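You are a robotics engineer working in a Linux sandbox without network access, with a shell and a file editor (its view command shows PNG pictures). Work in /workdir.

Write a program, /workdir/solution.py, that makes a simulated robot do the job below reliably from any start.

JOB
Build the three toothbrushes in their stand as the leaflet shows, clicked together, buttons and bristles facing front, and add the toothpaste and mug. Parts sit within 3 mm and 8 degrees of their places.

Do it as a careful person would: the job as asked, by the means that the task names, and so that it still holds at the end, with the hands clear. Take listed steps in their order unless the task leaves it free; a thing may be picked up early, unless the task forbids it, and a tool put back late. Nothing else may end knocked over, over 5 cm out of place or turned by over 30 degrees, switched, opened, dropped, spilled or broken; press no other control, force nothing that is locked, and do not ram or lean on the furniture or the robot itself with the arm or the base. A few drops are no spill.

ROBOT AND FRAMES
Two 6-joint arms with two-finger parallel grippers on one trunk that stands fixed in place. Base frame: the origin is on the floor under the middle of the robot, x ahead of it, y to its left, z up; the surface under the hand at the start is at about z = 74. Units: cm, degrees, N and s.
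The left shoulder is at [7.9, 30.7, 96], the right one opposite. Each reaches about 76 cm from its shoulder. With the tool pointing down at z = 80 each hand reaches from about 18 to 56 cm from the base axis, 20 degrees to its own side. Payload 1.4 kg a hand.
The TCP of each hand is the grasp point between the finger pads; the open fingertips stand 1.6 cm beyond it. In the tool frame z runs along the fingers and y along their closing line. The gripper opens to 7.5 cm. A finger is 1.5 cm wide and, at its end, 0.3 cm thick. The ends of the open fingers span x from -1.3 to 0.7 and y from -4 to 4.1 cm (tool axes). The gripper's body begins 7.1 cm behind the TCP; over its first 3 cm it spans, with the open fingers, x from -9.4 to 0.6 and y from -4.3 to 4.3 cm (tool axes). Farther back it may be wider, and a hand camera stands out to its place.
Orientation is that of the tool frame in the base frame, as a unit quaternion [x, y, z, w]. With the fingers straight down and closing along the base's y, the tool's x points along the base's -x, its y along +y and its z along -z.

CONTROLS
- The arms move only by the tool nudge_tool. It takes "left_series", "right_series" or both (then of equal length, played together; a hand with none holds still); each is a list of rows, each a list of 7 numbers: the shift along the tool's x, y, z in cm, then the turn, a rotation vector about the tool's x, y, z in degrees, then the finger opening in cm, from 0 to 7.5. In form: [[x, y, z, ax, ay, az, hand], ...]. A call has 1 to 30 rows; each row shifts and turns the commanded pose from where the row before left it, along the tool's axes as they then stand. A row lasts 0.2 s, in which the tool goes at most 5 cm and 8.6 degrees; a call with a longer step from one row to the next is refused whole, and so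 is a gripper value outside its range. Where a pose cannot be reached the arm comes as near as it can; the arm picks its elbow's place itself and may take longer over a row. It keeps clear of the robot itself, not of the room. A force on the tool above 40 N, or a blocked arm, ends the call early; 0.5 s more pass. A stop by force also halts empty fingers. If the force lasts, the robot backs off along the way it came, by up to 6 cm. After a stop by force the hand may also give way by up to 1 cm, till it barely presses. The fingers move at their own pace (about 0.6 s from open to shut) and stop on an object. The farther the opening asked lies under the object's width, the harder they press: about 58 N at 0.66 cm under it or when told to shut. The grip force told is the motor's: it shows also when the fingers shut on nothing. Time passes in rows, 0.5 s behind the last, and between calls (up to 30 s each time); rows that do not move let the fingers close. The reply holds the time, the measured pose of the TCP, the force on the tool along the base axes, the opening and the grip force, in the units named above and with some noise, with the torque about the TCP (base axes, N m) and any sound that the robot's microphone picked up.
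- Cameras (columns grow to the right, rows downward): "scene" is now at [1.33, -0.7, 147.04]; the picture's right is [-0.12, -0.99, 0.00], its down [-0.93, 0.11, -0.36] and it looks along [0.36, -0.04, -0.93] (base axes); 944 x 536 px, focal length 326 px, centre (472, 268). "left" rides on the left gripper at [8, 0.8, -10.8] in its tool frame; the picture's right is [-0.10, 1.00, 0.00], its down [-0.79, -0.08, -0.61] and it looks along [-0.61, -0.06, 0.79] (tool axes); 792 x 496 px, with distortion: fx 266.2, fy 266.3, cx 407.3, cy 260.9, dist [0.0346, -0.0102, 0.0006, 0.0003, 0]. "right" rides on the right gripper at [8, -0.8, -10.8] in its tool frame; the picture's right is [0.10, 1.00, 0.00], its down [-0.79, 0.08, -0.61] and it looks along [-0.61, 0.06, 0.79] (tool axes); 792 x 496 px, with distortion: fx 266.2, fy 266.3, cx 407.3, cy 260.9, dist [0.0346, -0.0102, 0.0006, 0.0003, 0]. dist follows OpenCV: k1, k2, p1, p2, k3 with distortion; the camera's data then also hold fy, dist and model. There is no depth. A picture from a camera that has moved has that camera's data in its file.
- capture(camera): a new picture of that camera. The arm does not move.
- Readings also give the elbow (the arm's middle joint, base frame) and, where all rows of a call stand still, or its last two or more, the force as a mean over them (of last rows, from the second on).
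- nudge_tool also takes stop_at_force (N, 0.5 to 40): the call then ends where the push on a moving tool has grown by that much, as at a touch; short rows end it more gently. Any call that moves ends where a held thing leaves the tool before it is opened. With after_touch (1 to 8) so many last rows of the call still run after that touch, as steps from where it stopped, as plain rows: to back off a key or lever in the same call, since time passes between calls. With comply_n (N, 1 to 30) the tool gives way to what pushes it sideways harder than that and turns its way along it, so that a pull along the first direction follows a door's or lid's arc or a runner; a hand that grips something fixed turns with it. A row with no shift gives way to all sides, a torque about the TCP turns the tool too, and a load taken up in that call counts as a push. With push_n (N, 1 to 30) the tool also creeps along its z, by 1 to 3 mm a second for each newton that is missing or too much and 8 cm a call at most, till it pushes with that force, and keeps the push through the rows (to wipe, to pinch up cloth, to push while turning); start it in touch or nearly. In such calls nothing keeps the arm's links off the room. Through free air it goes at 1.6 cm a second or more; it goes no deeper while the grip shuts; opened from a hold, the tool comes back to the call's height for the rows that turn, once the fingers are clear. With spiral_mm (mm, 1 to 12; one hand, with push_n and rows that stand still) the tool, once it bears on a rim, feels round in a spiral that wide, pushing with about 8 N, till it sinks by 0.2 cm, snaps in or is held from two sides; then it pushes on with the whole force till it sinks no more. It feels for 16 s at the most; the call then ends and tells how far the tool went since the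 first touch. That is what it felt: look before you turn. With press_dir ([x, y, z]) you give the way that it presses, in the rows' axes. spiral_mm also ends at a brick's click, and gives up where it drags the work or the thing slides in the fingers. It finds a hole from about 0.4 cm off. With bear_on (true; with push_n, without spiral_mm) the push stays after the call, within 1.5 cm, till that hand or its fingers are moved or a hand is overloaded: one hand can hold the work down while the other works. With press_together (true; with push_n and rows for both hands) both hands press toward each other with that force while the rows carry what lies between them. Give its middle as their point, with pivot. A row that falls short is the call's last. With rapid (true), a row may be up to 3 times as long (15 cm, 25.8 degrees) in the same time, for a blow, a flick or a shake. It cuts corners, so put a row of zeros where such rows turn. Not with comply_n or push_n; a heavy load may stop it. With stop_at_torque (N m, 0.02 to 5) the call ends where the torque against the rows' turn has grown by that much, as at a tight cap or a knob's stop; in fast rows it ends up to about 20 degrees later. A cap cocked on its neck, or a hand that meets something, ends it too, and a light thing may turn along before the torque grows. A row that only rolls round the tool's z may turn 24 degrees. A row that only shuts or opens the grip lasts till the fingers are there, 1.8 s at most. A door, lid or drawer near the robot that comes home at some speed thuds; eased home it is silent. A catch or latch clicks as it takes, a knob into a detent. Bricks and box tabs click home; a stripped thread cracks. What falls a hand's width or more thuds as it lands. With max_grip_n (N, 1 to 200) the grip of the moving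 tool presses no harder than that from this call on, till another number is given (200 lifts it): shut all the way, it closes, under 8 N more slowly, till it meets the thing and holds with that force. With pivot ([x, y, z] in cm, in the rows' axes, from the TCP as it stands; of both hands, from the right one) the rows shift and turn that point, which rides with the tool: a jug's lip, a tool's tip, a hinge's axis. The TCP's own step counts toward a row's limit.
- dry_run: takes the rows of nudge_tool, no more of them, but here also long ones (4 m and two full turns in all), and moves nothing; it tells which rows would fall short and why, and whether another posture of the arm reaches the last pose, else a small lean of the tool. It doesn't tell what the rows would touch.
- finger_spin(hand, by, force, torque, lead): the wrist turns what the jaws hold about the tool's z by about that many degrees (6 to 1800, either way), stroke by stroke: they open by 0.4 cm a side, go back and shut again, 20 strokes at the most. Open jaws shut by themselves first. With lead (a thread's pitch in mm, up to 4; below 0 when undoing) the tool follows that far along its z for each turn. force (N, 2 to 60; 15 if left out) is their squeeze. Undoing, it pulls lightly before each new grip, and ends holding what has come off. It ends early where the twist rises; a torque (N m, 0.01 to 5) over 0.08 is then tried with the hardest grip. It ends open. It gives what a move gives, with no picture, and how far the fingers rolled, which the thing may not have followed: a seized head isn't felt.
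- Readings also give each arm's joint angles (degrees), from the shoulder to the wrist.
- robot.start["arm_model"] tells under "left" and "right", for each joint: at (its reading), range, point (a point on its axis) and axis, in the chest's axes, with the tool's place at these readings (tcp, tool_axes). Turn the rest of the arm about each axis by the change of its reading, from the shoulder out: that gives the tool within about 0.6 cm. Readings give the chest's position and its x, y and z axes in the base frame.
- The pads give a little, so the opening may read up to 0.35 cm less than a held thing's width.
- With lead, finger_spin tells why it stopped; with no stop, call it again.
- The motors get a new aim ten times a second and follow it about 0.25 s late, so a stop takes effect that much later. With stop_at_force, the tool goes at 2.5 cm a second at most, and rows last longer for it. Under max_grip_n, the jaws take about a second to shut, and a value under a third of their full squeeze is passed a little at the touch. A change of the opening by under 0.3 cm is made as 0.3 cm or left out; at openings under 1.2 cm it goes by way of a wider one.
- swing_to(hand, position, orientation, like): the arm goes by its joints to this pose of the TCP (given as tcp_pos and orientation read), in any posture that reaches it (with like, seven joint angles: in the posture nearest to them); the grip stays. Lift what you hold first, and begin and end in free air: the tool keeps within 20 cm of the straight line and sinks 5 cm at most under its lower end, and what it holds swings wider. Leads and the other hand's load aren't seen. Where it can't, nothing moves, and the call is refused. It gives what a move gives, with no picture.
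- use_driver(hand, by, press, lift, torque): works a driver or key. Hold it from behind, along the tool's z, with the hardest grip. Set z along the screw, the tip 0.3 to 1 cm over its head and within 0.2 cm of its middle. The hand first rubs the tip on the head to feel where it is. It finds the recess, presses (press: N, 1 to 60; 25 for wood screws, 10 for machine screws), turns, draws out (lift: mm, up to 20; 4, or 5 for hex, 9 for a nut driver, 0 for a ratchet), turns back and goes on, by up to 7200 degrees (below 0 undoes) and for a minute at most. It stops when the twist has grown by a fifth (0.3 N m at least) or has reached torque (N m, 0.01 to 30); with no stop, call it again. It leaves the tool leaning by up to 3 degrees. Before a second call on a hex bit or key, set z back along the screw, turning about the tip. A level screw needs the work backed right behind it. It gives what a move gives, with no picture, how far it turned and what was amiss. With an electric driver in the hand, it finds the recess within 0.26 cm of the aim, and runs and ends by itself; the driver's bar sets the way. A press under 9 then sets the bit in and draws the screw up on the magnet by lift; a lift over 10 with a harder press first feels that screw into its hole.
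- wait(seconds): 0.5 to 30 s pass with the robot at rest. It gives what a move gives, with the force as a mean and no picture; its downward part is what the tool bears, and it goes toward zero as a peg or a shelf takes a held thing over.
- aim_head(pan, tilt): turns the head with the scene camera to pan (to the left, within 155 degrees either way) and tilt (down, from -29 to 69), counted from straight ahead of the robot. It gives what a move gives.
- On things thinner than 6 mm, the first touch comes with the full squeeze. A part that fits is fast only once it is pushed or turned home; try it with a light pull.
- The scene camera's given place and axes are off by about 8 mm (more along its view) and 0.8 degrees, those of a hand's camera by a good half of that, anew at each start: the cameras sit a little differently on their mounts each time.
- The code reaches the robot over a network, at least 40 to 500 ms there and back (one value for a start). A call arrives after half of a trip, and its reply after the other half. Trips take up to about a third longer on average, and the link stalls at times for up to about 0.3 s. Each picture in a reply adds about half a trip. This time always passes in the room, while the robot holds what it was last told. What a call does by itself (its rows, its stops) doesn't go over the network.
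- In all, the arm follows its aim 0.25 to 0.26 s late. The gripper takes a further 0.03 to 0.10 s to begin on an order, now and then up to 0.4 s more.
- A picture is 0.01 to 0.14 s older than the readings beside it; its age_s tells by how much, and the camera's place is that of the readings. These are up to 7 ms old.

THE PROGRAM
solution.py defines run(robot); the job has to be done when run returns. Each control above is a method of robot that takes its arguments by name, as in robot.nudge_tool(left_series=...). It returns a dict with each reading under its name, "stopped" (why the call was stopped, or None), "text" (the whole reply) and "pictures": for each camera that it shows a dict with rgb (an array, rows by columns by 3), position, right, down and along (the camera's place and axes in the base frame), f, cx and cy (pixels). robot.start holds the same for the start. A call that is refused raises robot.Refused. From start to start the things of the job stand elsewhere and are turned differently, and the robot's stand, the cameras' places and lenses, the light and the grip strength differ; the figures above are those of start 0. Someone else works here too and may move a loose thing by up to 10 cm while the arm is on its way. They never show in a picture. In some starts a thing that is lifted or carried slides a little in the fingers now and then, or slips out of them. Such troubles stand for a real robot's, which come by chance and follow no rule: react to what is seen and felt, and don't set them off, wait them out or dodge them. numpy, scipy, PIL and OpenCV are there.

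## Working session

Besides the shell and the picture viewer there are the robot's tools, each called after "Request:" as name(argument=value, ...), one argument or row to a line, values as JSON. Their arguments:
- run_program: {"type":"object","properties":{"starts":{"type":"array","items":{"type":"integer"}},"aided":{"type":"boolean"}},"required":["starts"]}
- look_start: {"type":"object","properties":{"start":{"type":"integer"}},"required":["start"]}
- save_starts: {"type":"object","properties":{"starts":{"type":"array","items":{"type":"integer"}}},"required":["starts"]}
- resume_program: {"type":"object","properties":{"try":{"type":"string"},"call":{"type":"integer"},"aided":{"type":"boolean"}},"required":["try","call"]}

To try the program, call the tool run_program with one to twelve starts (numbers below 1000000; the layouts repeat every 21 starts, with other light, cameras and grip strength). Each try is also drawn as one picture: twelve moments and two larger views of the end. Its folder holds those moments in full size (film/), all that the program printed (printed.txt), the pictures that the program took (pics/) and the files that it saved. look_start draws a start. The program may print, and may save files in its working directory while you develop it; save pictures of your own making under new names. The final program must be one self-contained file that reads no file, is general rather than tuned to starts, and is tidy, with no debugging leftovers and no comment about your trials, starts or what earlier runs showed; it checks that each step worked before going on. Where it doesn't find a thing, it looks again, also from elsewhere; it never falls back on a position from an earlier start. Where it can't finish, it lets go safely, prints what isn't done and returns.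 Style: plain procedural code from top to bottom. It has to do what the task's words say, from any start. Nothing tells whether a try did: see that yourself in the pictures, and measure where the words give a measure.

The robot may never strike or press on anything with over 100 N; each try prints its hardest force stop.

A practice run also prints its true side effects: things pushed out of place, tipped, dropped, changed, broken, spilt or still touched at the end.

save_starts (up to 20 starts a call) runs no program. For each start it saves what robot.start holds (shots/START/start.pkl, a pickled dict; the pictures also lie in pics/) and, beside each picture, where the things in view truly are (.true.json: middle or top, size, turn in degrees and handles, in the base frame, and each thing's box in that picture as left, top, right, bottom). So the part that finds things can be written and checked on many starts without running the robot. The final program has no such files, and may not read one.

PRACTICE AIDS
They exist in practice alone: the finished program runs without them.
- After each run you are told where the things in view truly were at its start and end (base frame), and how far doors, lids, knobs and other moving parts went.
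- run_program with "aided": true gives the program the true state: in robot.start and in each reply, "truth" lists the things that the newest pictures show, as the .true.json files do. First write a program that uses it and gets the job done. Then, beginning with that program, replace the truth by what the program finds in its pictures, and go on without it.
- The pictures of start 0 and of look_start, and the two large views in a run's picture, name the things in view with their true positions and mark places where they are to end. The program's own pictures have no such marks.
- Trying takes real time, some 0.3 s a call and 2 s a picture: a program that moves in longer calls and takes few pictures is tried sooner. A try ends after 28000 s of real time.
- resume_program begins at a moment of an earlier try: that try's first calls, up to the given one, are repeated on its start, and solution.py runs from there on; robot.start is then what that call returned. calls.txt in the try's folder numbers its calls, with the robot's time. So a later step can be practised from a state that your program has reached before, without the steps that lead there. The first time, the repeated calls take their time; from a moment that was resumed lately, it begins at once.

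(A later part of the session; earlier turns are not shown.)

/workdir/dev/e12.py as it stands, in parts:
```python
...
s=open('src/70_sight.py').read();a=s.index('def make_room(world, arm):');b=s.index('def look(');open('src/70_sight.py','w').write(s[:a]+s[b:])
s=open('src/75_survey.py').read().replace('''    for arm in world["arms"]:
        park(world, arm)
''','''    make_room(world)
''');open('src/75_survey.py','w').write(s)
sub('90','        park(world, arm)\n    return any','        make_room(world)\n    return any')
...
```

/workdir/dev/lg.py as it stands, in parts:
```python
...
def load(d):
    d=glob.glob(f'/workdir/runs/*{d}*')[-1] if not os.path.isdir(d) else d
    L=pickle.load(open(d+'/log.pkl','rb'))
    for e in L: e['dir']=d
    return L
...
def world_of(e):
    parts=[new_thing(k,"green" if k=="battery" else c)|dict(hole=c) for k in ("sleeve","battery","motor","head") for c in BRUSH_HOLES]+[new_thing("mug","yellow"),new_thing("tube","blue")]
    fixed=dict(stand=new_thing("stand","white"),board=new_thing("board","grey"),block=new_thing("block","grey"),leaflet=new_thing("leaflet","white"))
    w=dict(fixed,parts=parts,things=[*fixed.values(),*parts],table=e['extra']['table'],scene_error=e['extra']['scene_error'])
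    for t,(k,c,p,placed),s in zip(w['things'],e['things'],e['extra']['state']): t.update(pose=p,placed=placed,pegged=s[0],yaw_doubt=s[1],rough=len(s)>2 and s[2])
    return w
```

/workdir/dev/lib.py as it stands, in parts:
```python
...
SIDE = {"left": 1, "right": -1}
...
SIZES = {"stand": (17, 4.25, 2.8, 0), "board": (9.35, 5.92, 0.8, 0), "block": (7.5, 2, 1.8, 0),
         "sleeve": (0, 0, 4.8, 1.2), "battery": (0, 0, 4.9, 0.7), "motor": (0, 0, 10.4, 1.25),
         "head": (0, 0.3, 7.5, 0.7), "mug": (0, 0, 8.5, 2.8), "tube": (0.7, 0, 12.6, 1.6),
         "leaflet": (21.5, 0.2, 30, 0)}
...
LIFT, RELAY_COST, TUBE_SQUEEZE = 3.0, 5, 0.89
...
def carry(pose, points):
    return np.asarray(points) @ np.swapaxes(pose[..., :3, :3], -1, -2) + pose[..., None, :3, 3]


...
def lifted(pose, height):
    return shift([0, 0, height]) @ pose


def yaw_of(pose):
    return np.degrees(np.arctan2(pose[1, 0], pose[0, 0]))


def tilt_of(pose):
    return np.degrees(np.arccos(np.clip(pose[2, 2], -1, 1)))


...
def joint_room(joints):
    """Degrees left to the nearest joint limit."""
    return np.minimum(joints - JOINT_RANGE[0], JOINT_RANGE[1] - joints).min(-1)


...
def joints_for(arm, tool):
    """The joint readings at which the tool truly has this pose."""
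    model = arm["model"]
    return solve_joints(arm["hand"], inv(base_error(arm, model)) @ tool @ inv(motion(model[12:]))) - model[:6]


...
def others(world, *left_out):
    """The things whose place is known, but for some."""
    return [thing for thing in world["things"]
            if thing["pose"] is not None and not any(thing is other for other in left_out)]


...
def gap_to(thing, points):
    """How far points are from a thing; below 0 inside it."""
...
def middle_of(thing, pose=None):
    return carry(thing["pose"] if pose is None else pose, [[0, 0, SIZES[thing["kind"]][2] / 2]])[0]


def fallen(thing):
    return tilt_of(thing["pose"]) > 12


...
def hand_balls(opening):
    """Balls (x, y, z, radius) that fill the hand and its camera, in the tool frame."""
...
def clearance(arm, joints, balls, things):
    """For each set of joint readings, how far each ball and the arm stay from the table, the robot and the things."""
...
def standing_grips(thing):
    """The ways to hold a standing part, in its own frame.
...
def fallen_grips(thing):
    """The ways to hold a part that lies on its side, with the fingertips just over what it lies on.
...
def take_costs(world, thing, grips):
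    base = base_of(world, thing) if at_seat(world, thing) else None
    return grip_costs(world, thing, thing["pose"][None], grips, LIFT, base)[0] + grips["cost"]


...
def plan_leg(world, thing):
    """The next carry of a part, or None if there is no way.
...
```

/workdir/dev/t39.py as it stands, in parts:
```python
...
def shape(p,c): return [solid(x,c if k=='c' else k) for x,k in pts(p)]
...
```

```bash
cd /workdir/dev; cat src/50_scene.py; cat hooks.py | head -150; cat x7.py; cat t80.py; cat mkres.py
```

```text
# ---------------------------------------------------------------- finding things

def new_thing(kind, colour):
    """A thing's state. A rough pose is good enough to keep clear of the part, but not to grip it."""
    shape = stand_shape() if kind == "stand" else part_shape(kind, colour)
    return dict(zip(HANDLING, PARTS.get(kind, ())), kind=kind, colour=colour, shape=shape, pose=None, rough=False,
                yaw_doubt=0.7 if kind in PEG_ROWS else 180, pegged=kind in PEG_ROWS, placed=False, clicked=False,
                reachable=kind not in STEPS[-1], last_seen=np.array([45, 0, TABLE]), tries=0, stalls=0, misses=[])


def others(world, *left_out):
    """The things whose place is known, but for some."""
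    return [thing for thing in world["things"]
            if thing["pose"] is not None and not any(thing is other for other in left_out)]


def in_the_way(world, view, *left_out):
    """What may hide a thing in a picture, as a list of (pose, shape)."""
    return view["robot"] + [(thing["pose"], thing["shape"]) for thing in others(world, world["board"], *left_out)]


def box_gap(local, x, y, height, radius):
    beside = np.hypot(np.maximum(abs(local[..., 0]) - x, 0), np.maximum(abs(local[..., 1]) - y, 0)) - radius
    beyond = abs(local[..., 2] - height / 2) - height / 2
    return np.hypot(np.maximum(beside, 0), np.maximum(beyond, 0)) + np.minimum(np.maximum(beside, beyond), 0)


def gap_to(thing, points):
    """How far points are from a thing; below 0 inside it."""
    local = (points - thing["pose"][:3, 3]) @ thing["pose"][:3, :3]
    gaps = box_gap(local, *SIZES[thing["kind"]])
    if thing["kind"] == "board":
        local[..., 0] = abs(abs(local[..., 0]) - PEG_PITCH / 2) - PEG_PITCH / 2
        for kind, row in PEG_ROWS.items():
            gaps = np.minimum(gaps, box_gap(local - [0, row, 0], *PEG_SIZES[kind]))
    return gaps


def middle_of(thing, pose=None):
    return carry(thing["pose"] if pose is None else pose, [[0, 0, SIZES[thing["kind"]][2] / 2]])[0]


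def fallen(thing):
    return tilt_of(thing["pose"]) > 12


def base_of(world, thing):
    """The part that a part goes into or onto, or None."""
    return next((other for other in world["parts"]
                 if other["kind"] == GOES_ON.get(thing["kind"]) and other["hole"] == thing["hole"]), None)


def seat_of(world, thing):
    """The pose in which a part is to end."""
    hole = {"mug": MUG_HOLE, "tube": TUBE_HOLE}.get(thing["kind"]) or BRUSH_HOLES[thing["hole"]]
    return world["stand"]["pose"] @ shift([*hole, thing["home"]])


def at_seat(world, thing):
    """Whether a part stands in or on its seat, whichever way it is turned."""
    offset = (thing["pose"] - seat_of(world, thing))[:3, 3]
    return not fallen(thing) and norm(offset[:2]) < 0.9 and abs(offset[2]) < 1


def floors_at(world, thing, place):
    """The heights over the table on which a part may rest at a place."""
    floors = [0] + [SIZES[kind][2] for kind in SLABS
                    if world[kind]["pose"] is not None and gap_to(world[kind], [*place[:2], TABLE + 0.4]) < 1]
    return floors + [thing["home"]] * int(norm(place[:2] - seat_of(world, thing)[:2, 3]) < 2)


def match_patches(view, patches, height, yaws, known):
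    """The pose on the table at which a pattern of (colour, x range, y range, weight) fits best."""
    grid = table_grid((10, 105), (-80, 80), 0.5, height)
    rgb = sample(view["rgb"], project(view, grid))
    for thing in known:
        rgb[gap_to(thing, grid) < 1.5] = view["wood"]
    charts = {colour: likeness(rgb, colour, view["wood"]).astype(np.float32) for colour, *_ in patches}
    best = (-1, None)
    for yaw in yaws:
        x, y, _ = np.moveaxis(carry(spin(2, -yaw), table_grid((-28, 28.1), (-28, 28.1), 0.5)), -1, 0)
        kernels = dict.fromkeys(charts, 0)
        for colour, xs, ys, weight in patches:
            inside = (x > xs[0]) & (x < xs[1]) & (y > ys[0]) & (y < ys[1])
            kernels[colour] = kernels[colour] + weight * inside / inside.sum()
        score = sum(cv2.filter2D(charts[colour], -1, kernels[colour], borderType=cv2.BORDER_CONSTANT)
                    for colour in charts)
        if score.max() > best[0]:
            best = (score.max(), upright([*grid.reshape(-1, 3)[score.argmax(), :2], TABLE], yaw))
    return best


def find_slab(view, thing, known=()):
    """Finds the stand, the peg board or the cell block by its colour and the wood around it."""
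    x, y, height, _ = SIZES[thing["kind"]]
    patches = [(thing["colour"], (-x, x), (-y, y), 0.6), ("wood", (-x, x), (y + 1, y + 3), 0.1),
               ("wood", (-x, x), (-y - 3, -y - 1), 0.1), ("wood", (x + 1, x + 3), (-y, y), 0.1),
               ("wood", (-x - 3, -x - 1), (-y, y), 0.1)]
    score, pose = match_patches(view, patches, TABLE + height, range(0, 180, 4), known)
    fits = [fit(view, thing["shape"], pose @ spin(2, turn), [1.5, 1.5, 0.02, 0.02, 0.02, 3], 1.5) for turn in (0, 180)]
    best = max(fits, key=lambda result: result["share"])
    return best["pose"] if score > 0.55 else None


def find_leaflet(view, known):
    patches = [("white", (-20, 20), (0, 9), 0.5), ("wood", (-20, 20), (-2.5, 0), 0.3),
               ("wood", (-25, -22), (-1, 3), 0.1), ("wood", (22, 25), (-1, 3), 0.1)]
    score, pose = match_patches(view, patches, TABLE, range(-130, -49, 2), known)
    return pose @ spin(0, -LEAFLET_LEAN) if score > 0.6 else None


def find_table(view):
    """The corners (x, y) of the table's top."""
    grid = table_grid((10, 115), (-100, 100), 0.5)
    pixels = project(view, grid)
    wood = (likeness(sample(view["rgb"], pixels), "wood", view["wood"]) > 0.5) & in_picture(view, pixels)
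    wood = cv2.morphologyEx(wood.astype(np.uint8), cv2.MORPH_OPEN, np.ones((7, 7)))
    labels = cv2.connectedComponents(wood)[1]
    middle = labels[(abs(grid[..., 1]) < 45) & (labels > 0)]
    return np.percentile(grid[labels == np.bincount(middle).argmax()][:, :2], [0.5, 99.5], axis=0)


def on_table(world, places, margin):
    """Whether places lie that far inside the table's edge and not behind the leaflet."""
    places = np.asarray(places)
    inside = ((places[..., :2] > world["table"][0] + margin) & (places[..., :2] < world["table"][1] - margin)).all(-1)
    if world["leaflet"]["pose"] is not None:
        foot = world["leaflet"]["pose"] @ spin(0, LEAFLET_LEAN)
        local = (places - foot[:3, 3]) @ foot[:3, :3]
        inside &= (abs(local[..., 0]) > 21 + margin + 0.25 * local[..., 1]) | (local[..., 1] < -margin)
    return inside


def colour_along(view, pose, heights, colour):
    """How well a colour is seen along a pose's axis."""
    pixels = project(view, carry(pose, np.outer(np.linspace(*heights, 8), [0, 0, 1])))
    return likeness(sample(view["rgb"], pixels[None]), colour, view["wood"]).mean()


def pegs_of(board, kind):
    return board @ shift([[x, PEG_ROWS[kind], BOARD_TOP] for x in (-PEG_PITCH, 0, PEG_PITCH)])


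def find_pegged(world, view):
    """Finds which way round the board lies, and which motor unit and which brush head stands on which peg."""
    parts = [thing for thing in world["parts"] if thing["pegged"]]
    options = []
    for board in world["board"]["pose"] @ spin(2, [0, 180]):
        poses, total = [], 0
        for thing in parts:
            pegs, heights = pegs_of(board, thing["kind"]), (5, 8) if thing["kind"] == "motor" else (0.5, 3)
            scores = [colour_along(view, peg, heights, thing["colour"]) for peg in pegs]
            poses.append(pegs[np.argmax(scores)] if max(scores) > 0.15 else None)
            total += max(scores)
        options.append((total, board, poses))
    _, world["board"]["pose"], poses = max(options, key=lambda option: option[0])
    for thing, pose in zip(parts, poses):
        thing["pose"] = pose


def lying(thing, place, heading):
    """The pose of a thing that lies on its front, its middle over a place and its top toward heading."""
    _, _, length, radius = SIZES[thing["kind"]]
    return upright(place + np.array([0, 0, radius]), heading) @ spin(1, 90) @ spin(2, 90) @ shift([0, 0, -length / 2])


def patches_of(world, view, thing):
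    """The middles of the patches of a thing's colour that no known thing accounts for."""
    mask = (likeness(view["rgb"], thing["colour"], view["wood"]) > 0.4).astype(np.uint8)
    for other in others(world, thing):
        for piece in other["shape"]:
            corners = carry(other["pose"], piece["points"])
            if piece["colour"] == thing["colour"] and (carry(inv(view["pose"]), corners)[:, 2] > 1).all():
                hull = cv2.convexHull(project(view, corners).round().astype(np.int32))
                cv2.fillConvexPoly(mask, hull, 0)
                cv2.polylines(mask, [hull], True, 0, 5)
    _, _, stats, middles = cv2.connectedComponentsWithStats(mask)
    order = [number for number in np.argsort(-stats[:, 4]) if number and stats[number, 4] >= 8]
    return [middles[number] for number in order if on_table(world, point_at(view, middles[number], TABLE + 5), -2)][:6]


def guess_poses(world, view, thing):
    """The poses, upright or on its side, that a part may have where a picture shows its colour; the best first."""
    blockers, guesses = in_the_way(world, view, thing), []
    _, _, length, radius = SIZES[thing["kind"]]
    middle = np.mean([piece["middle"][2] for piece in thing["shape"] if piece["colour"] == thing["colour"]])
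    yaws = np.arange(0, TURN_PERIOD.get(thing["kind"], 1), 30)
    for pixel in patches_of(world, view, thing):
        for floor in {0, thing["home"], *(SIZES[kind][2] for kind in SLABS)}:
            foot, side = (point_at(view, pixel, TABLE + floor + height) - [0, 0, height] for height in (middle, radius))
            poses = list(upright(foot, yaws)) * (floor in floors_at(world, thing, foot))
            if floor in floors_at(world, thing, side):
                poses += list(lying(thing, side, np.arange(0, 360, 20)) @ shift([0, 0, length / 2 - middle]))
            reach = int(1.5 * view["focal"][0] / norm(side - view["pose"][:3, 3])) + 1
            for pose in poses:
                line = outline(view, thing["shape"], pose, blockers, 1.5)
                if len(line["points"]) >= 8 and on_table(world, middle_of(thing, pose), -1.5):
                    score = sweep(view, line, reach, 1 + reach // 8, 1 + reach / 12)[1]
                    guesses.append((score * min(1, len(line["points"]) / 25) ** 0.5 + 0.08 * (tilt_of(pose) < 1), pose))
    return [pose for score, pose in sorted(guesses, key=lambda guess: -guess[0]) if score > 0.3]


def find_loose(world, view, thing):
    """Looks for a part all over a picture. Returns its pose or None."""
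    for pose in guess_poses(world, view, thing)[:1]:
        return fit(view, thing["shape"], pose, [1.5, 1.5, 0.02, 0.02, 0.02, 10], 1.5, in_the_way(world, view, thing),
                   shift(middle_of(thing, pose)))["pose"]
    return None


def arm_shape(arm):
    """A generous hull of an arm, as a blocker of the head's view."""
    elbow, knuckle, wrist, _ = base_error(arm, arm["model"]) @ links(arm["hand"], arm["joints"] + arm["model"][:6])
    cube, tool = box(*[(-5, 5)] * 3), tool_at(arm)
    spots = [ARM_BASE[arm["hand"]], elbow[:3, 3], knuckle[:3, 3], wrist[:3, 3], carry(tool, [[-4.4, 0, -10]])[0]]
    hulls = [np.r_[start + cube, end + cube] for start, end in zip(spots, spots[1:])]
    hulls.append(carry(tool, np.r_[box((-2, 2), (-5, 5), (2.5,)), box((-10, 12), (-6, 6), (-14, -7))]))
    return np.eye(4), [solid(points, None, False) for points in hulls]


def scene_view(world):
    picture = world["robot"].capture(camera="scene")["pictures"]["scene"]
    view = make_view(picture, world["scene_error"] @ camera_pose(picture))
    return dict(view, wood=wood_colour(view), robot=[arm_shape(arm) for arm in world["arms"]])


def first_survey(world, view):
    """Finds the table and everything on it. Returns whether the stand is there."""
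    stand = world["stand"]
    stand["pose"] = find_slab(view, stand)
    if stand["pose"] is None:
        return False
    seen = fit(view, stand["shape"], stand["pose"], [1, 1, 1, 0.5, 0.5, 1], 0.5)["pose"]
    stand["pose"] = upright([*seen[:2, 3], TABLE], yaw_of(seen))
    world["scene_error"] = stand["pose"] @ inv(seen)
    view["pose"] = world["scene_error"] @ view["pose"]
    world["table"] = find_table(view)
    world["leaflet"]["pose"] = find_leaflet(view, [stand])
    for name in ("board", "block"):
        world[name]["pose"] = find_slab(view, world[name], [stand])
    if world["board"]["pose"] is not None:
        find_pegged(world, view)
    for thing in world["parts"][::-1]:
        if thing["pose"] is None:
            thing.update(pose=find_loose(world, view, thing), pegged=False, yaw_doubt=180)
            thing["rough"] = thing["pose"] is None or fallen(thing) or thing["pose"][2, 3] > TABLE + 0.4
    return True


def new_world(robot):
    parts = [new_thing(kind, "green" if kind == "battery" else colour) | dict(hole=colour)
             for kind in ("sleeve", "battery", "motor", "head") for colour in BRUSH_HOLES]
    parts += [new_thing("mug", "yellow"), new_thing("tube", "blue")]
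    fixed = dict(stand=new_thing("stand", "white"), board=new_thing("board", "grey"),
                 block=new_thing("block", "grey"), leaflet=new_thing("leaflet", "white"))
    return dict(fixed, robot=robot, arms=[new_arm(robot, hand) for hand in SIDE], parts=parts,
                things=[*fixed.values(), *parts], scene_error=np.eye(4))
# ---- development hooks
NAMES={'sleeve':'battery sleeve','battery':'toothbrush battery','motor':'motor unit','head':'brush head','tube':'toothpaste tube','mug':'tooth mug'}
TS=[None]
def tr(kind,p):
    T=TRUTH[0] or [];s=[t for t in T if t['name']=='toothbrush stand'];c=[t for t in T if t['name']==NAMES[kind]]
    if s: TS[0]=upright([*s[0]['centre'][:2],74],s[0]['yaw'])
    if not c or TS[0] is None or p is None: return ''
    S=W[0]['stand']['pose'];p=TS[0]@inv(upright([*S[:2,3],74],yaw_of(S)))@p;mid=carry(p,[[0,0,SIZES[kind][2]/2]])[0]
    t=min(c,key=lambda t:norm(t['centre']-mid))
    return f"|true {t['centre']-mid} z{t['foot_top_z'][0]} t{t['tilt']}"+(f" y{wrap(t['yaw']-yaw_of(p),TURN_PERIOD[kind]):.0f}" if kind in TURN_PERIOD else '')
def nm(t): return t['kind']+'.'+t.get('hole',t['colour'])[0]
def sh(k=1): return ' '.join(f"{f['share']:.2f}" for f in LOG[-1]['fits'][-k:])
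def hook(name,after=None,before=None):
    f=globals()[name]
    def g(*a,**k):
        b=before(*a) if before else None;r=f(*a,**k)
        if after: after(r,b,*a)
        return r
    globals()[name]=g
R=lambda:W[0]['robot']
def _dl(w,t,l):
    T=l['tool'];P=t['pose']@T
    note('==',nm(t),l['arm']['hand'],'head',round(yaw_of(P@FINGERS_DOWN)),'pitch',round(np.degrees(np.arcsin(-P[2,0]))),f"cost {l['cost']:.1f}",
      f"FALLEN rel {tilt_of(T@FINGERS_DOWN):.0f} level {T[2,3]:.1f} open {l['opening']:.1f}" if fallen(t) else '','' if l['to_seat'] else f"relay {l['goal'][:2,3]} tilt {tilt_of(l['goal']):.0f}",'call',R().n)
hook('do_leg',lambda r,b,w,t,l:note('  END',r,'placed',t['placed']),_dl)
def _wo(w,t): CUR[0]=[k for k,x in enumerate(w['things']) if x is t][0]
hook('work_on',lambda r,b,w,t:r or note('  STALL',nm(t),t['stalls']+1),_wo)
def ps(t): return None if t['pose'] is None else f"{middle_of(t)} tilt {tilt_of(t['pose']):.0f} to {np.degrees(np.arctan2(*t['pose'][1::-1,2])):.0f}"
hook('inspect',lambda r,b,w,t:note('  INSPECT',R().n,nm(t),r,ps(t),tr(t['kind'],t['pose'])))
hook('see_turn',lambda r,b,w,v,t:note('  turn',R().n,nm(t),r and f"off {wrap(r[0]-yaw_of(w['stand']['pose'])):.1f} doubt {r[1]:.1f} "+tr(t['kind'],upright(t['pose'][:3,3],r[0]))))
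hook('find_turn',lambda r,b,w,t:note('  TURN',R().n,nm(t),f"doubt {t['yaw_doubt']:.1f}",tr(t['kind'],t['pose'])))
hook('see_home',lambda r,b,w,a,t,e:note('  home' if r else '  NOT HOME',R().n))
hook('follow_stand',lambda r,b,w,a,v:note('  FOLLOW STAND',step_between(b,w['stand']['pose'])),lambda w,a,v:w['stand']['pose'])
hook('see_part',lambda r,b,w,v,t,s,*_:note('  see',R().n,r,sh(3),np.r_[(t['pose']-b)[:3,3],step_between(b,t['pose'])[5]],tr(t['kind'],t['pose'])),lambda w,v,t,s,*_:t['pose'])
hook('see_board',lambda r,b,w,v:note('  board',sh(),step_between(b,w['board']['pose'])[[0,1,5]]),lambda w,v:w['board']['pose'])
def _sl(r,h,w,a,v):
    t,n=a['load']
    if not r: return note('  LOAD GONE',R().n,a['width']) 
    F=upright([0,0,0],yaw_of(v['tool']@FINGERS_DOWN))[:3,:3].T
    note('  load',R().n,'w',a['width'],sh(11),'foot',F@(v['tool']@n-v['tool']@h)[:3,3],'rot',F@(v['tool']@h)[:3,:3]@step_between(h,n)[3:],tr(t['kind'],v['tool']@n))
hook('see_load',_sl,lambda w,a,v:a['load'][1])
hook('see_seat',lambda r,b,w,a,v:note('  seat',sh(1+(base_of(w,a['load'][0]) is not None)),None if r is None else f"base {(r-seat_of(w,a['load'][0]))[:2,3]} foot {foot_over(a,r)-[0,0,a['load'][0]['rim']]}"),lambda w,a,v:w['stand']['pose'])
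def _sk(r,b,a,t,*s):
    F=upright([0,0,0],yaw_of(t@FINGERS_DOWN))[:3,:3].T;th=a['load'][0];S=seat_of(W[0],th)
    rel=lambda T:F@((T@a['load'][1])[:3,3]-S[:3,3])+[0,0,th['home']-th['rim']]
    if norm(rel(t)[:2])>3: return note('  SINK',R().n,'short',(tool_at(a)-t)[:3,3])
    x=''
    if PEEK and th['kind']=='head':
        q=a['joints'];look(a);a['joints']=q
        x=[(k['name'][:5],k['centre'],k['foot_top_z'][0],k['tilt'],k['yaw']) for k in TRUTH[0] or [] if k['name'] in ('motor unit','brush head') and norm(np.array(k['centre'][:2])-S[:2,3])<2.5]
    note('  SINK',R().n,*s,'aim',rel(t),'from',rel(b),'end',rel(tool_at(a)),x)
PEEK=False;FINAL=True
hook('sink',_sk,lambda a,*_:tool_at(a))
hook('press_home',lambda r,b,a,s:note('  PRESS',r,'calls',R().n-b,'foot',foot_over(a,s)),lambda a,s:R().n)
hook('relocate',lambda r,b,w,v,t,*_:note('  RELOCATE',R().n,nm(t),r,ps(t),tr(t['kind'],t['pose'])))
hook('gone',lambda r,b,w,v,t,*_:r and note('  GONE',R().n,nm(t)))
hook('search',None,lambda w,t:note('  SEARCH',nm(t)))
hook('take',lambda r,b,w,t,l:r or note('  TAKE FAILED width',l['arm']['width']))
hook('calibrate',lambda r,b,w,a:note('calibrated',a['hand'],a['ready'],len(a['sights']),R().n))
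_run2=run
def run(robot):
    _run2(robot)
    if TRUTH[0] and FINAL:
        r=robot.capture(camera='scene');TRUTH[0]=r['truth']
        for t in W[0]['parts']: note('FINAL',nm(t),t['placed'],tr(t['kind'],seat_of(W[0],t)))
hook('set_fingers',lambda r,b,a,*_:note('  grip',R().n,a['width'],R().last[a['hand']+'_grip_force']))

hook('route',lambda r,b,w,a,g,o,k:(a['load'] or r[1].min()<1 or k>4) and note('  route' if k<4 and r[1].min()>.3 else '  ROUTE',R().n,k,'top',round(tool_at(a,r[0])[:,2,3].max()-74,1),'gaps',r[1][[0,r[1].argmin(),-1]]))
hook('can_seat',lambda r,b,*a:r or note('  CANNOT SEAT'))
hook('in_sleeve',lambda r,b,*a:note('  in sleeve',r,sh(2)))
hook('plan_early_leg',lambda r,b,w,t:r and note('  EARLY',nm(t)))
hook('put_aside',None,lambda *a:note('  PUT ASIDE'))
hook('back_out',lambda r,b,a,s:r or note('  STUCK ON SEAT'))
hook('face_front',lambda r,b,w,t,l:R().n-b>1 and note('  TWIST CHECK calls',R().n-b),lambda *a:R().n)
hook('see_askew',lambda r,b,w,v,t:note('  askew',R().n,nm(t),sh(),r and round(r,1),tr('head',t['pose'])))
# ---- development: let go of parts on purpose in mid-carry, to practise the rescue
RNG=[None];DROP={}
_travel=travel
def travel(world,arm,goal,opening=None,settle=False):
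    if RNG[0] is None:
        RNG[0]=np.random.default_rng(int(abs(world['robot'].start['left_tcp_pos'][0])*1000)+SEED)
        for k in RNG[0].choice(14,NDROP,replace=False): DROP[id(world['parts'][k])]=1
    if arm['load'] and settle and not fallen(arm['load'][0]) and DROP.pop(id(arm['load'][0]),0):
        t=arm['load'][0]
        aims=fill_in(arm['hand'],np.array([arm['aim'],*(route(world,arm,goal,0,3.5)[0]+arm['lag'])]),3.0)
        k=int(RNG[0].integers(1,len(aims)));aims=aims[:k+3]
        if len(aims)>28: play(arm,aims[:-28]);k-=len(aims)-28;aims=aims[-28:]
        poses=links(arm['hand'],[arm['aim'],*aims,*[aims[-1]]*2])[3];w=min(arm['width']+1.2,7.5)
        r=arm['robot'].nudge_tool(**{arm['hand']+'_series':[[*step_between(a,b).tolist(),0.0 if i<k else w] for i,(a,b) in enumerate(zip(poses,poses[1:]))]})
        arm.update(aim=aims[-1],joints=read_joints(arm['hand'],r),opening=w,width=0.0)
        note('  DROPPED',nm(t),'row',k,'at',poses[k][:3,3]);return False
    return _travel(world,arm,goal,opening,settle)
SEED=0;NDROP=3
from t64 import *
for n in map(int,sys.argv[1:]):
    w=wt(n);s=f"{n:2d}";relays=0
    for kinds in STEPS:
        due=[p for p in w['parts'] if p['kind'] in kinds and p['pose'] is not None]
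        while due:
            t=best_order(w,due)[1][0];due=[p for p in due if p is not t]
            for i in range(4):
                l=plan_leg(w,t)
                if l is None: s+=f" {t['kind']}:NONE";break
                e0=joints_for(l['arm'],t['pose']@l['tool'])[2]
                if e0<42: s+=f" [take {t['kind']} e{e0:.0f}]"
                if l['to_seat']: break
                t['pose']=l['goal'];relays+=1;s+=f" R.{t['kind']}"
            if l and l['to_seat']:
                G=seat_of(w,t)@l['goal'];P=G@l['tool'];e=joints_for(l['arm'],lifted(P,t['hover']-t['home']))[2];e2=joints_for(l['arm'],P)[2]
                if min(e,e2)<50: s+=f" | {t['kind']}.{t.get('hole',' ')[0]} {l['arm']['hand'][0]} c{l['cost']:.1f} p{np.degrees(np.arcsin(-P[2,0])):.0f} e{e:.0f},{e2:.0f}"
            t.update(pose=seat_of(w,t),placed=True)
        for p in w['parts']:
            if p['kind'] in kinds: p.update(pose=seat_of(w,p),placed=True)
    print(s,flush=True)
# mkres.py RUN CALL script.py : solution.py = lib + log + hooks + state of that look + script (defines test(world, arm))
import sys,pickle,base64,subprocess
from lg import *
L=load(sys.argv[1]);n=int(sys.argv[2]);e=[e for e in L if e['n']==n][0]
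arms={h:[x for x in L if x['hand']==h and x['n']<=n][-1]['arm'] for h in SIDE}
blob=base64.b64encode(pickle.dumps(dict(e={k:e[k] for k in('hand','load','things','extra')},arms=arms))).decode()
open('_st.py','w').write(f'''
import base64 as _b
ST=_pk.loads(_b.b64decode("{blob}"))
def _go(robot):
    e=ST['e'];robot.start=dict(robot.start,pictures={{h:dict(position=[0,0,0],right=[1,0,0],down=[0,1,0],along=[0,0,1]) for h in SIDE}}) if 'left_joint angles' in robot.start else None
    if robot.start is None: robot.start=dict(robot.r.wait(seconds=0.5),pictures={{h:dict(position=[0,0,0],right=[1,0,0],down=[0,1,0],along=[0,0,1]) for h in SIDE}})
    w=new_world(robot);w.update(table=e['extra']['table'],scene_error=e['extra']['scene_error'])
    for t,(k,c,p,placed),s in zip(w['things'],e['things'],e['extra']['state']): t.update(pose=p,placed=placed,pegged=s[0],yaw_doubt=s[1],rough=s[2],clicked=placed and k in PEG_ROWS,reachable=True)
    for a in w['arms']:
        q=a['joints'];a.update(ST['arms'][a['hand']],ready=True,joints=q)
        if a['hand']!=e['hand']: a.update(aim=q,adrift=True)
    a=[a for a in w['arms'] if a['hand']==e['hand']][0];CUR[0]=e['extra']['cur']
    if e['load']: a['load']=(w['things'][CUR[0]],e['load'][2])
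    test(w,a)
_run=_go;FINAL=False
''')
subprocess.run(['python3','build.py','log.py','hooks.py','_st.py',sys.argv[3]])
```

```bash
cd /workdir/dev; cat lg.py | head -50; cat t64.py | head -30; ls -d /workdir/tries/038* 2>/dev/null | head -3; cat n2.sh; cat t50.py
```

```text
from dv import *
import os
def load(d):
    d=glob.glob(f'/workdir/runs/*{d}*')[-1] if not os.path.isdir(d) else d
    L=pickle.load(open(d+'/log.pkl','rb'))
    for e in L: e['dir']=d
    return L
def view_of(e):
    f=sorted((f for f in glob.glob(e['dir']+'/pics/*.png') if '/000_' not in f),key=lambda f:int(os.path.basename(f).split('_')[0]))[e['k']];rgb=cv2.imread(f)[:,:,::-1]
    a=e['arm'];v=make_view(dict(e['pic'],rgb=rgb),tool_at(a)@a['mount']);v.update(wood=a['wood'],tool=tool_at(a),hand=e['hand'],robot=[(tool_at(a),hand_shape(a['width']))]);return v
def show(es,cols=6,size=330,pick=lambda e:e['fits'],pad=15):
    sheet([draw(view_of(e),pick(e),pad,size,f"{e['n']} {e['where']} "+' '.join(f"{f['share']:.2f}" for f in pick(e))) for e in es],cols)
def world_of(e):
    parts=[new_thing(k,"green" if k=="battery" else c)|dict(hole=c) for k in ("sleeve","battery","motor","head") for c in BRUSH_HOLES]+[new_thing("mug","yellow"),new_thing("tube","blue")]
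    fixed=dict(stand=new_thing("stand","white"),board=new_thing("board","grey"),block=new_thing("block","grey"),leaflet=new_thing("leaflet","white"))
    w=dict(fixed,parts=parts,things=[*fixed.values(),*parts],table=e['extra']['table'],scene_error=e['extra']['scene_error'])
    for t,(k,c,p,placed),s in zip(w['things'],e['things'],e['extra']['state']): t.update(pose=p,placed=placed,pegged=s[0],yaw_doubt=s[1],rough=len(s)>2 and s[2])
    return w
from lg import *
import json,time
NAMES={'sleeve':'battery sleeve','battery':'toothbrush battery','motor':'motor unit','head':'brush head','tube':'toothpaste tube','mug':'tooth mug'}
L0=load('026_start74')
def wt(n):
    T=[]
    for c in ('scene','left','right'):
        for t in json.load(open(f'/workdir/shots/{n}/pics/000_{c}.true.json'))['things']:
            if not any(u['name']==t['name'] and norm(np.subtract(u['centre'],t['centre']))<1 for u in T): T.append(t)
    w=world_of(L0[-1]);w['arms']=[dict([x for x in L0 if x['hand']==h][-1]['arm'],ready=True,load=None,model=np.zeros(18)) for h in SIDE]
    w['block']['pose']=None
    for k,name in (('stand','toothbrush stand'),('board','peg board')):
        t=[t for t in T if t['name']==name];w[k]['pose']=upright([*t[0]['centre'][:2],74],t[0]['yaw']) if t else None
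    w['leaflet']['pose']=None
    for kind in NAMES:
        c=[t for t in T if t['name']==NAMES[kind]]
        for i,p in enumerate(p for p in w['parts'] if p['kind']==kind):
            p.update(placed=False,rough=False,pose=upright([*c[i]['centre'][:2],c[i]['foot_top_z'][0]],c[i]['yaw']) if i<len(c) else None,pegged=kind in PEG_ROWS,yaw_doubt=1)
    if w['board']['pose'] is not None:
        m=[p for p in w['parts'] if p['kind']=='motor' and p['pose'] is not None]
        if m and min(norm((q-m[0]['pose'])[:2,3]) for q in pegs_of(w['board']['pose'],'motor'))>1: w['board']['pose']=w['board']['pose']@spin(2,180)
    return w
def gap(w,t,l,pose):
    a=l['arm'];return clearance(a,joints_for(a,(pose@l['tool'])[None]),hand_balls(l['opening']),others(w,t,base_of(w,t))).min()
if __name__=='__main__':
  for n in range(21):
    w=wt(n);s=f"{n:2d} {yaw_of(w['stand']['pose']):4.0f}";t0=time.time();worst=0;relays=0
    for kinds in STEPS:
        due=[p for p in w['parts'] if p['kind'] in kinds and p['pose'] is not None]
        while due:
#!/bin/bash
for d in /workdir/runs/$1*; do echo "--- $(basename $d)"; awk '/^==/{h=$0;next} /TEXT.*snap.\]/{next} /TEXT.*arm was blocked/{next} /^real/{next} /askew/{next} /  turn/{next} /TURN.*doubt [12]/{next} /TEXT|GONE|RELOC|FAILED|SEARCH|real|None|DROP|INSP|TURN|STALL|NOT HOME|FOLLOW|Error|ROUTE|CANNOT|ASIDE|PRESS False|EARLY|broke|TWIST|STUCK/{if(h!="")print h; h=""; print}' $d/notes.txt | cut -c1-${2:-140} | head -${3:-25}; done
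from lg import *
# t50.py run call call ... : whole hand pictures, small
L=load(sys.argv[1]);ims=[]
for n in map(int,sys.argv[2:]):
    e=min(L,key=lambda e:abs(e['n']-n));im=np.ascontiguousarray(view_of(e)['rgb'][:,:,::-1].astype(np.uint8))
    im=cv2.resize(im[:330,130:680],None,fx=.9,fy=.9,interpolation=cv2.INTER_AREA);cv2.putText(im,f"{e['n']} {e['where']}",(3,13),0,.45,(255,255,0),1);ims.append(im)
sheet(ims,3)
```

```bash
cd /workdir/dev; cat > t90.py <<'E'
# t90.py RUN CALL kind.h : plan diagnostics for a fallen part at the state after that call
from lg import *
def state(run,n):
    L=load(run);e=([e for e in L if e['n']>n] or [L[-1]])[0];w=world_of(e)
    w['arms']=[dict([x for x in L if x['hand']==h and x['n']<=e['n']][-1]['arm'],ready=True,load=None) for h in SIDE]
    return w,e
def part(w,s): k,h=s.split('.');return [p for p in w['parts'] if p['kind']==k and p.get('hole',p['colour'])[0]==h][0]
if __name__=='__main__':
    w,e=state(sys.argv[1],int(sys.argv[2]));t=part(w,sys.argv[3])
    print('at',e['n'],middle_of(t),tilt_of(t['pose']),'axis',t['pose'][:3,2])
    for o in others(w,t):
        g=gap_to(o,carry(t['pose'],np.outer(np.linspace(0,SIZES[t['kind']][2],5),[0,0,1])))
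        if g.min()<9: print('  ',o['kind'],o.get('hole'),o['pose'][:3,3],round(yaw_of(o['pose'])),g)
    g=fallen_grips(t) if fallen(t) else standing_grips(t);c=take_costs(w,t,g);print('finite takes',np.isfinite(c).sum(1),'min',c.min(1))
    for a in w['arms']:
        tools=t['pose']@g['tool'];q=[joints_for(a,x) for x in (tools,lifted(tools,LIFT),t['pose']@g['clear'])]
        room=joint_room(np.array(q)).min(0);ok=room>3;print(a['hand'],'room ok',ok.sum(),'best room',room.max().round(1))
        if ok.any():
            gs=[np.minimum(clearance(a,q[0][[k]],hand_balls(g['opening'][k]),others(w,t)),clearance(a,q[2][[k]],hand_balls(g['opening'][k]),others(w,t))-.4).min() for k in np.flatnonzero(ok)]
            print('   best gaps',np.sort(gs)[::-1][:6])
    l=plan_leg(w,t);print(l and (l['arm']['hand'],l['cost'],l['goal'][:3,3]))
E
python3 t90.py 038_start115 187 battery.p; python3 t90.py 038_start119 86 sleeve.p;  python3 t90.py 038_start119 150 battery.o; python3 t90.py 038_start121 163 sleeve.t; python3 t90.py 038_start122 216 sleeve.o; grep -n "" /workdir/runs/038_start121/notes.txt | sed -n '1,30p' | cut -c1-170
```

```text
at 191 [57.57  0.9  74.7 ] 91.09550383801236 axis [ 0.28  0.96 -0.02]
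   stand None [51.5  -0.96 74.  ] -90 [1.13 1.48 1.82 2.16 2.51]
   sleeve purple [51.85  6.21 74.8 ] -30 [7.97 7.22 6.6  6.13 5.85]
   sleeve orange [51.94 -0.12 74.8 ] 60 [3.92 4.09 4.52 5.16 5.96]
   battery orange [63.9  -6.52 74.  ] 0 [ 7.95  8.44  9.05  9.77 10.58]
   mug None [63.4   9.07 74.  ] 7 [9.58 8.41 7.24 6.1  4.97]
finite takes [0 0] min [inf inf]
left room ok 0 best room -8.1
right room ok 0 best room -8.6
None
at 89 [62.71 36.86 75.2 ] 91.37682210109021 axis [-1.    0.06 -0.02]
   leaflet None [69.5  7.5 74. ] -86 [ 8.32  8.85  9.49 10.24 11.07]
   mug None [53.38 40.39 74.  ] 0 [9.49 8.33 7.17 6.04 4.91]
finite takes [0 0] min [inf inf]
left room ok 18 best room 60.1
   best gaps [-0.11 -0.11 -0.33 -0.33 -0.35 -0.35]
right room ok 0 best room -8.9
None
at 157 [56.56 28.81 74.1 ] 93.123471825025 axis [ 0.59 -0.8  -0.05]
   sleeve purple [65.11 36.71 75.26] -93 [7.24 7.52 7.98 8.58 9.32]
   mug None [53.38 40.39 74.  ] 0 [ 6.97  8.08  9.21 10.36 11.52]
finite takes [0 0] min [inf inf]
left room ok 12 best room 50.1
   best gaps [-0.27 -0.27 -0.28 -0.28 -0.33 -0.33]
right room ok 0 best room -8.9
None
at 167 [29.22 18.86 75.41] 105.2356961546768 axis [-0.55 -0.79 -0.26]
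   stand None [40.16  5.84 74.  ] -87 [4.69 5.4  6.11 6.81 7.52]
   block None [26.25 21.4  74.  ] -91 [2.32 1.66 1.   0.35 0.  ]
finite takes [0 0] min [inf inf]
left room ok 73 best room 33.1
   best gaps [-0.3 -0.3 -0.3 -0.3 -0.3 -0.3]
right room ok 26 best room 46.1
   best gaps [-0.3  -0.3  -0.3  -0.3  -0.44 -0.44]
None
at 224 [43.45 -5.06 74.9 ] 89.7872896140881 axis [ 0.21 -0.98  0.  ]
   block None [40.31 11.09 74.  ] 89 [ 6.33  7.52  8.72  9.92 11.11]
   battery orange [47.65  3.61 74.  ] 1 [ 7.18  8.02  8.94  9.91 10.92]
finite takes [0 0] min [inf inf]
left room ok 12 best room 57.1
   best gaps [-0.03 -0.03 -0.04 -0.04 -0.04 -0.04]
right room ok 67 best room 47.1
   best gaps [-0.03 -0.03 -0.03 -0.03 -0.04 -0.04]
None
1:calibrated left True 7 18
2:calibrated right True 7 33
3:== sleeve.t left head -27 pitch 0 cost 2.7   call 35
4:  see 38 True 0.80 0.80 0.80 [-0.1   0.04 -0.07  0.  ] |true [-0.01 -0.13  0.07] z74.0 t0
5:  see 40 False 0.00 0.01 0.01 [0. 0. 0. 0.] |true [-0.01 -0.13  0.07] z74.0 t0
6:  see 40 False 0.01 0.07 0.07 [0. 0. 0. 0.] |true [-0.01 -0.13  0.07] z74.0 t0
7:  TAKE FAILED width 4.19
8:  END False placed False
9:  STALL sleeve.t 1
10:== sleeve.p left head -61 pitch 20 cost 0.0   call 43
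11:  see 45 True 0.98 0.98 0.98 [ 0.09 -0.09 -0.06  0.  ] |true [-0.1  -0.02  0.06] z74.0 t0
12:  see 47 True 0.91 0.91 0.91 [-0.04 -0.01 -0.01 -0.  ] |true [-0.06 -0.    0.07] z74.0 t0
13:  grip 48 2.29 57.8
14:  load 50 w 2.29 1.00 foot [-0.07 -0.02 -0.  ] rot [-0.25  0.44  0.  ] |true [-0.13  0.04  0.  ] z76.8 t0
15:  route 51 3.5 top 9.5 gaps [2.32 1.62 1.62]
16:  load 53 w 2.29 1.00 foot [-0.01  0.02  0.  ] rot [ 0.38  0.01 -0.  ] |true [-0.09  0.03  0.06] z78.9 t0
17:  seat 0.96 base [0.06 0.04] foot [-0.04  0.01  2.08]
18:  load 55 w 2.29 1.00 foot [-0.    0.01 -0.01] rot [ 0.07 -0.04  0.  ] |true [-0.06  0.03  0.  ] z77.6 t0
19:  seat 0.96 base [0.06 0.05] foot [-0.    0.19  0.83]
20:  SINK 57 1.5 aim [-0.06  0.07 -0.34] from [0.   0.1  0.75] end [-0.15  0.07 -0.48] 
21:  SINK 58 1.5 aim [-0.06  0.07 -0.78] from [-0.15  0.07 -0.48] end [-0.16  0.15 -1.05] 
22:  SINK 59 1.5 aim [-0.06  0.07 -1.34] from [-0.16  0.15 -1.05] end [-0.15  0.06 -1.64] 
23:  SINK 60 0.5 aim [-0.09  0.06 -1.64] from [-0.15  0.06 -1.64] end [-0.07  0.08 -1.75] 
24:  see 63 True 0.75 0.75 0.77 [ 0.04  0.02 -0.   -0.  ] |true [-0.06  0.07  0.  ] z74.8 t0
25:  home 63
26:  END True placed True
27:== sleeve.o left head 58 pitch 20 cost 0.1   call 64
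28:  see 67 True 0.93 0.93 0.94 [-0.16  0.21 -0.   -0.  ] |true [ 0.02 -0.11  0.  ] z74.0 t0
29:  see 69 True 0.91 0.91 0.91 [-0.01  0.03  0.   -0.  ] |true [ 0.02 -0.14 -0.  ] z74.0 t0
30:  grip 70 2.29 58.0
```

```bash
cd /workdir/dev; python3 t50.py 038_start121 38 40 128; cp a.png b.png; awk '/call 192/,/STALL sleeve.o 4/' /workdir/runs/038_start122/notes.txt | cut -c1-220; python3 t50.py 038_start122 195 197 199 201 203 210 212 ; python3 - <<'E'
import cv2,numpy as np
a=cv2.imread('/workdir/dev/a.png');b=cv2.imread('/workdir/dev/b.png');w=max(a.shape[1],b.shape[1])
p=lambda x:np.pad(x,((0,0),(0,w-x.shape[1]),(0,0)))
cv2.imwrite('/workdir/dev/a.png',np.vstack([p(b),p(a)]))
E
```

```text
== sleeve.o right head -79 pitch -33 cost 8.2 FALLEN rel 57 level 3.9 open 4.4 relay [50. -6.] tilt 0 call 192
  see 196 True 0.99 0.99 0.98 [-0.01  0.19  0.1   0.02] |true [ 0.3  -0.12 -0.09] z73.6 t90
  see 198 True 0.93 0.93 0.91 [-0.15  0.12 -0.04 -0.  ] |true [ 0.42 -0.24 -0.06] z73.6 t90
  see 200 True 0.93 0.93 0.93 [-0.01  0.04 -0.08  0.  ] |true [ 0.44 -0.28  0.03] z73.6 t90
  see 202 True 0.93 0.93 0.91 [-0.06  0.04 -0.08  0.  ] |true [ 0.39 -0.32  0.1 ] z73.6 t90
  see 204 True 0.99 0.99 0.96 [-0.01  0.04 -0.06  0.  ] |true [ 0.4  -0.36  0.16] z73.6 t90
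  TAKE FAILED width 4.42
  END False placed False
  STALL sleeve.o 1
== sleeve.o right head -78 pitch -38 cost 12.7 FALLEN rel 52 level 3.1 open 4.4 relay [44. -6.] tilt 0 call 207
  see 209 True 0.95 0.96 0.96 [ 0.08 -0.13  0.13  0.01] |true [ 0.33 -0.22  0.03] z73.6 t90
  see 211 True 0.96 0.96 0.86 [-0.13  0.23 -0.18  0.  ] |true [ 0.45 -0.46  0.21] z73.6 t90
  see 213 True 0.99 0.99 0.95 [-0.04  0.05 -0.09 -0.  ] |true [ 0.49 -0.51  0.3 ] z73.6 t90
   # 214 TEXT ['stopped in row 8 (right hand): the force on the tool passed its limit at 40 N (the readings are from after the stop); the commanded pose is now the measured one']
  TAKE FAILED width 4.42
  END False placed False
  STALL sleeve.o 2
  STALL sleeve.o 3
  STALL sleeve.o 4
```

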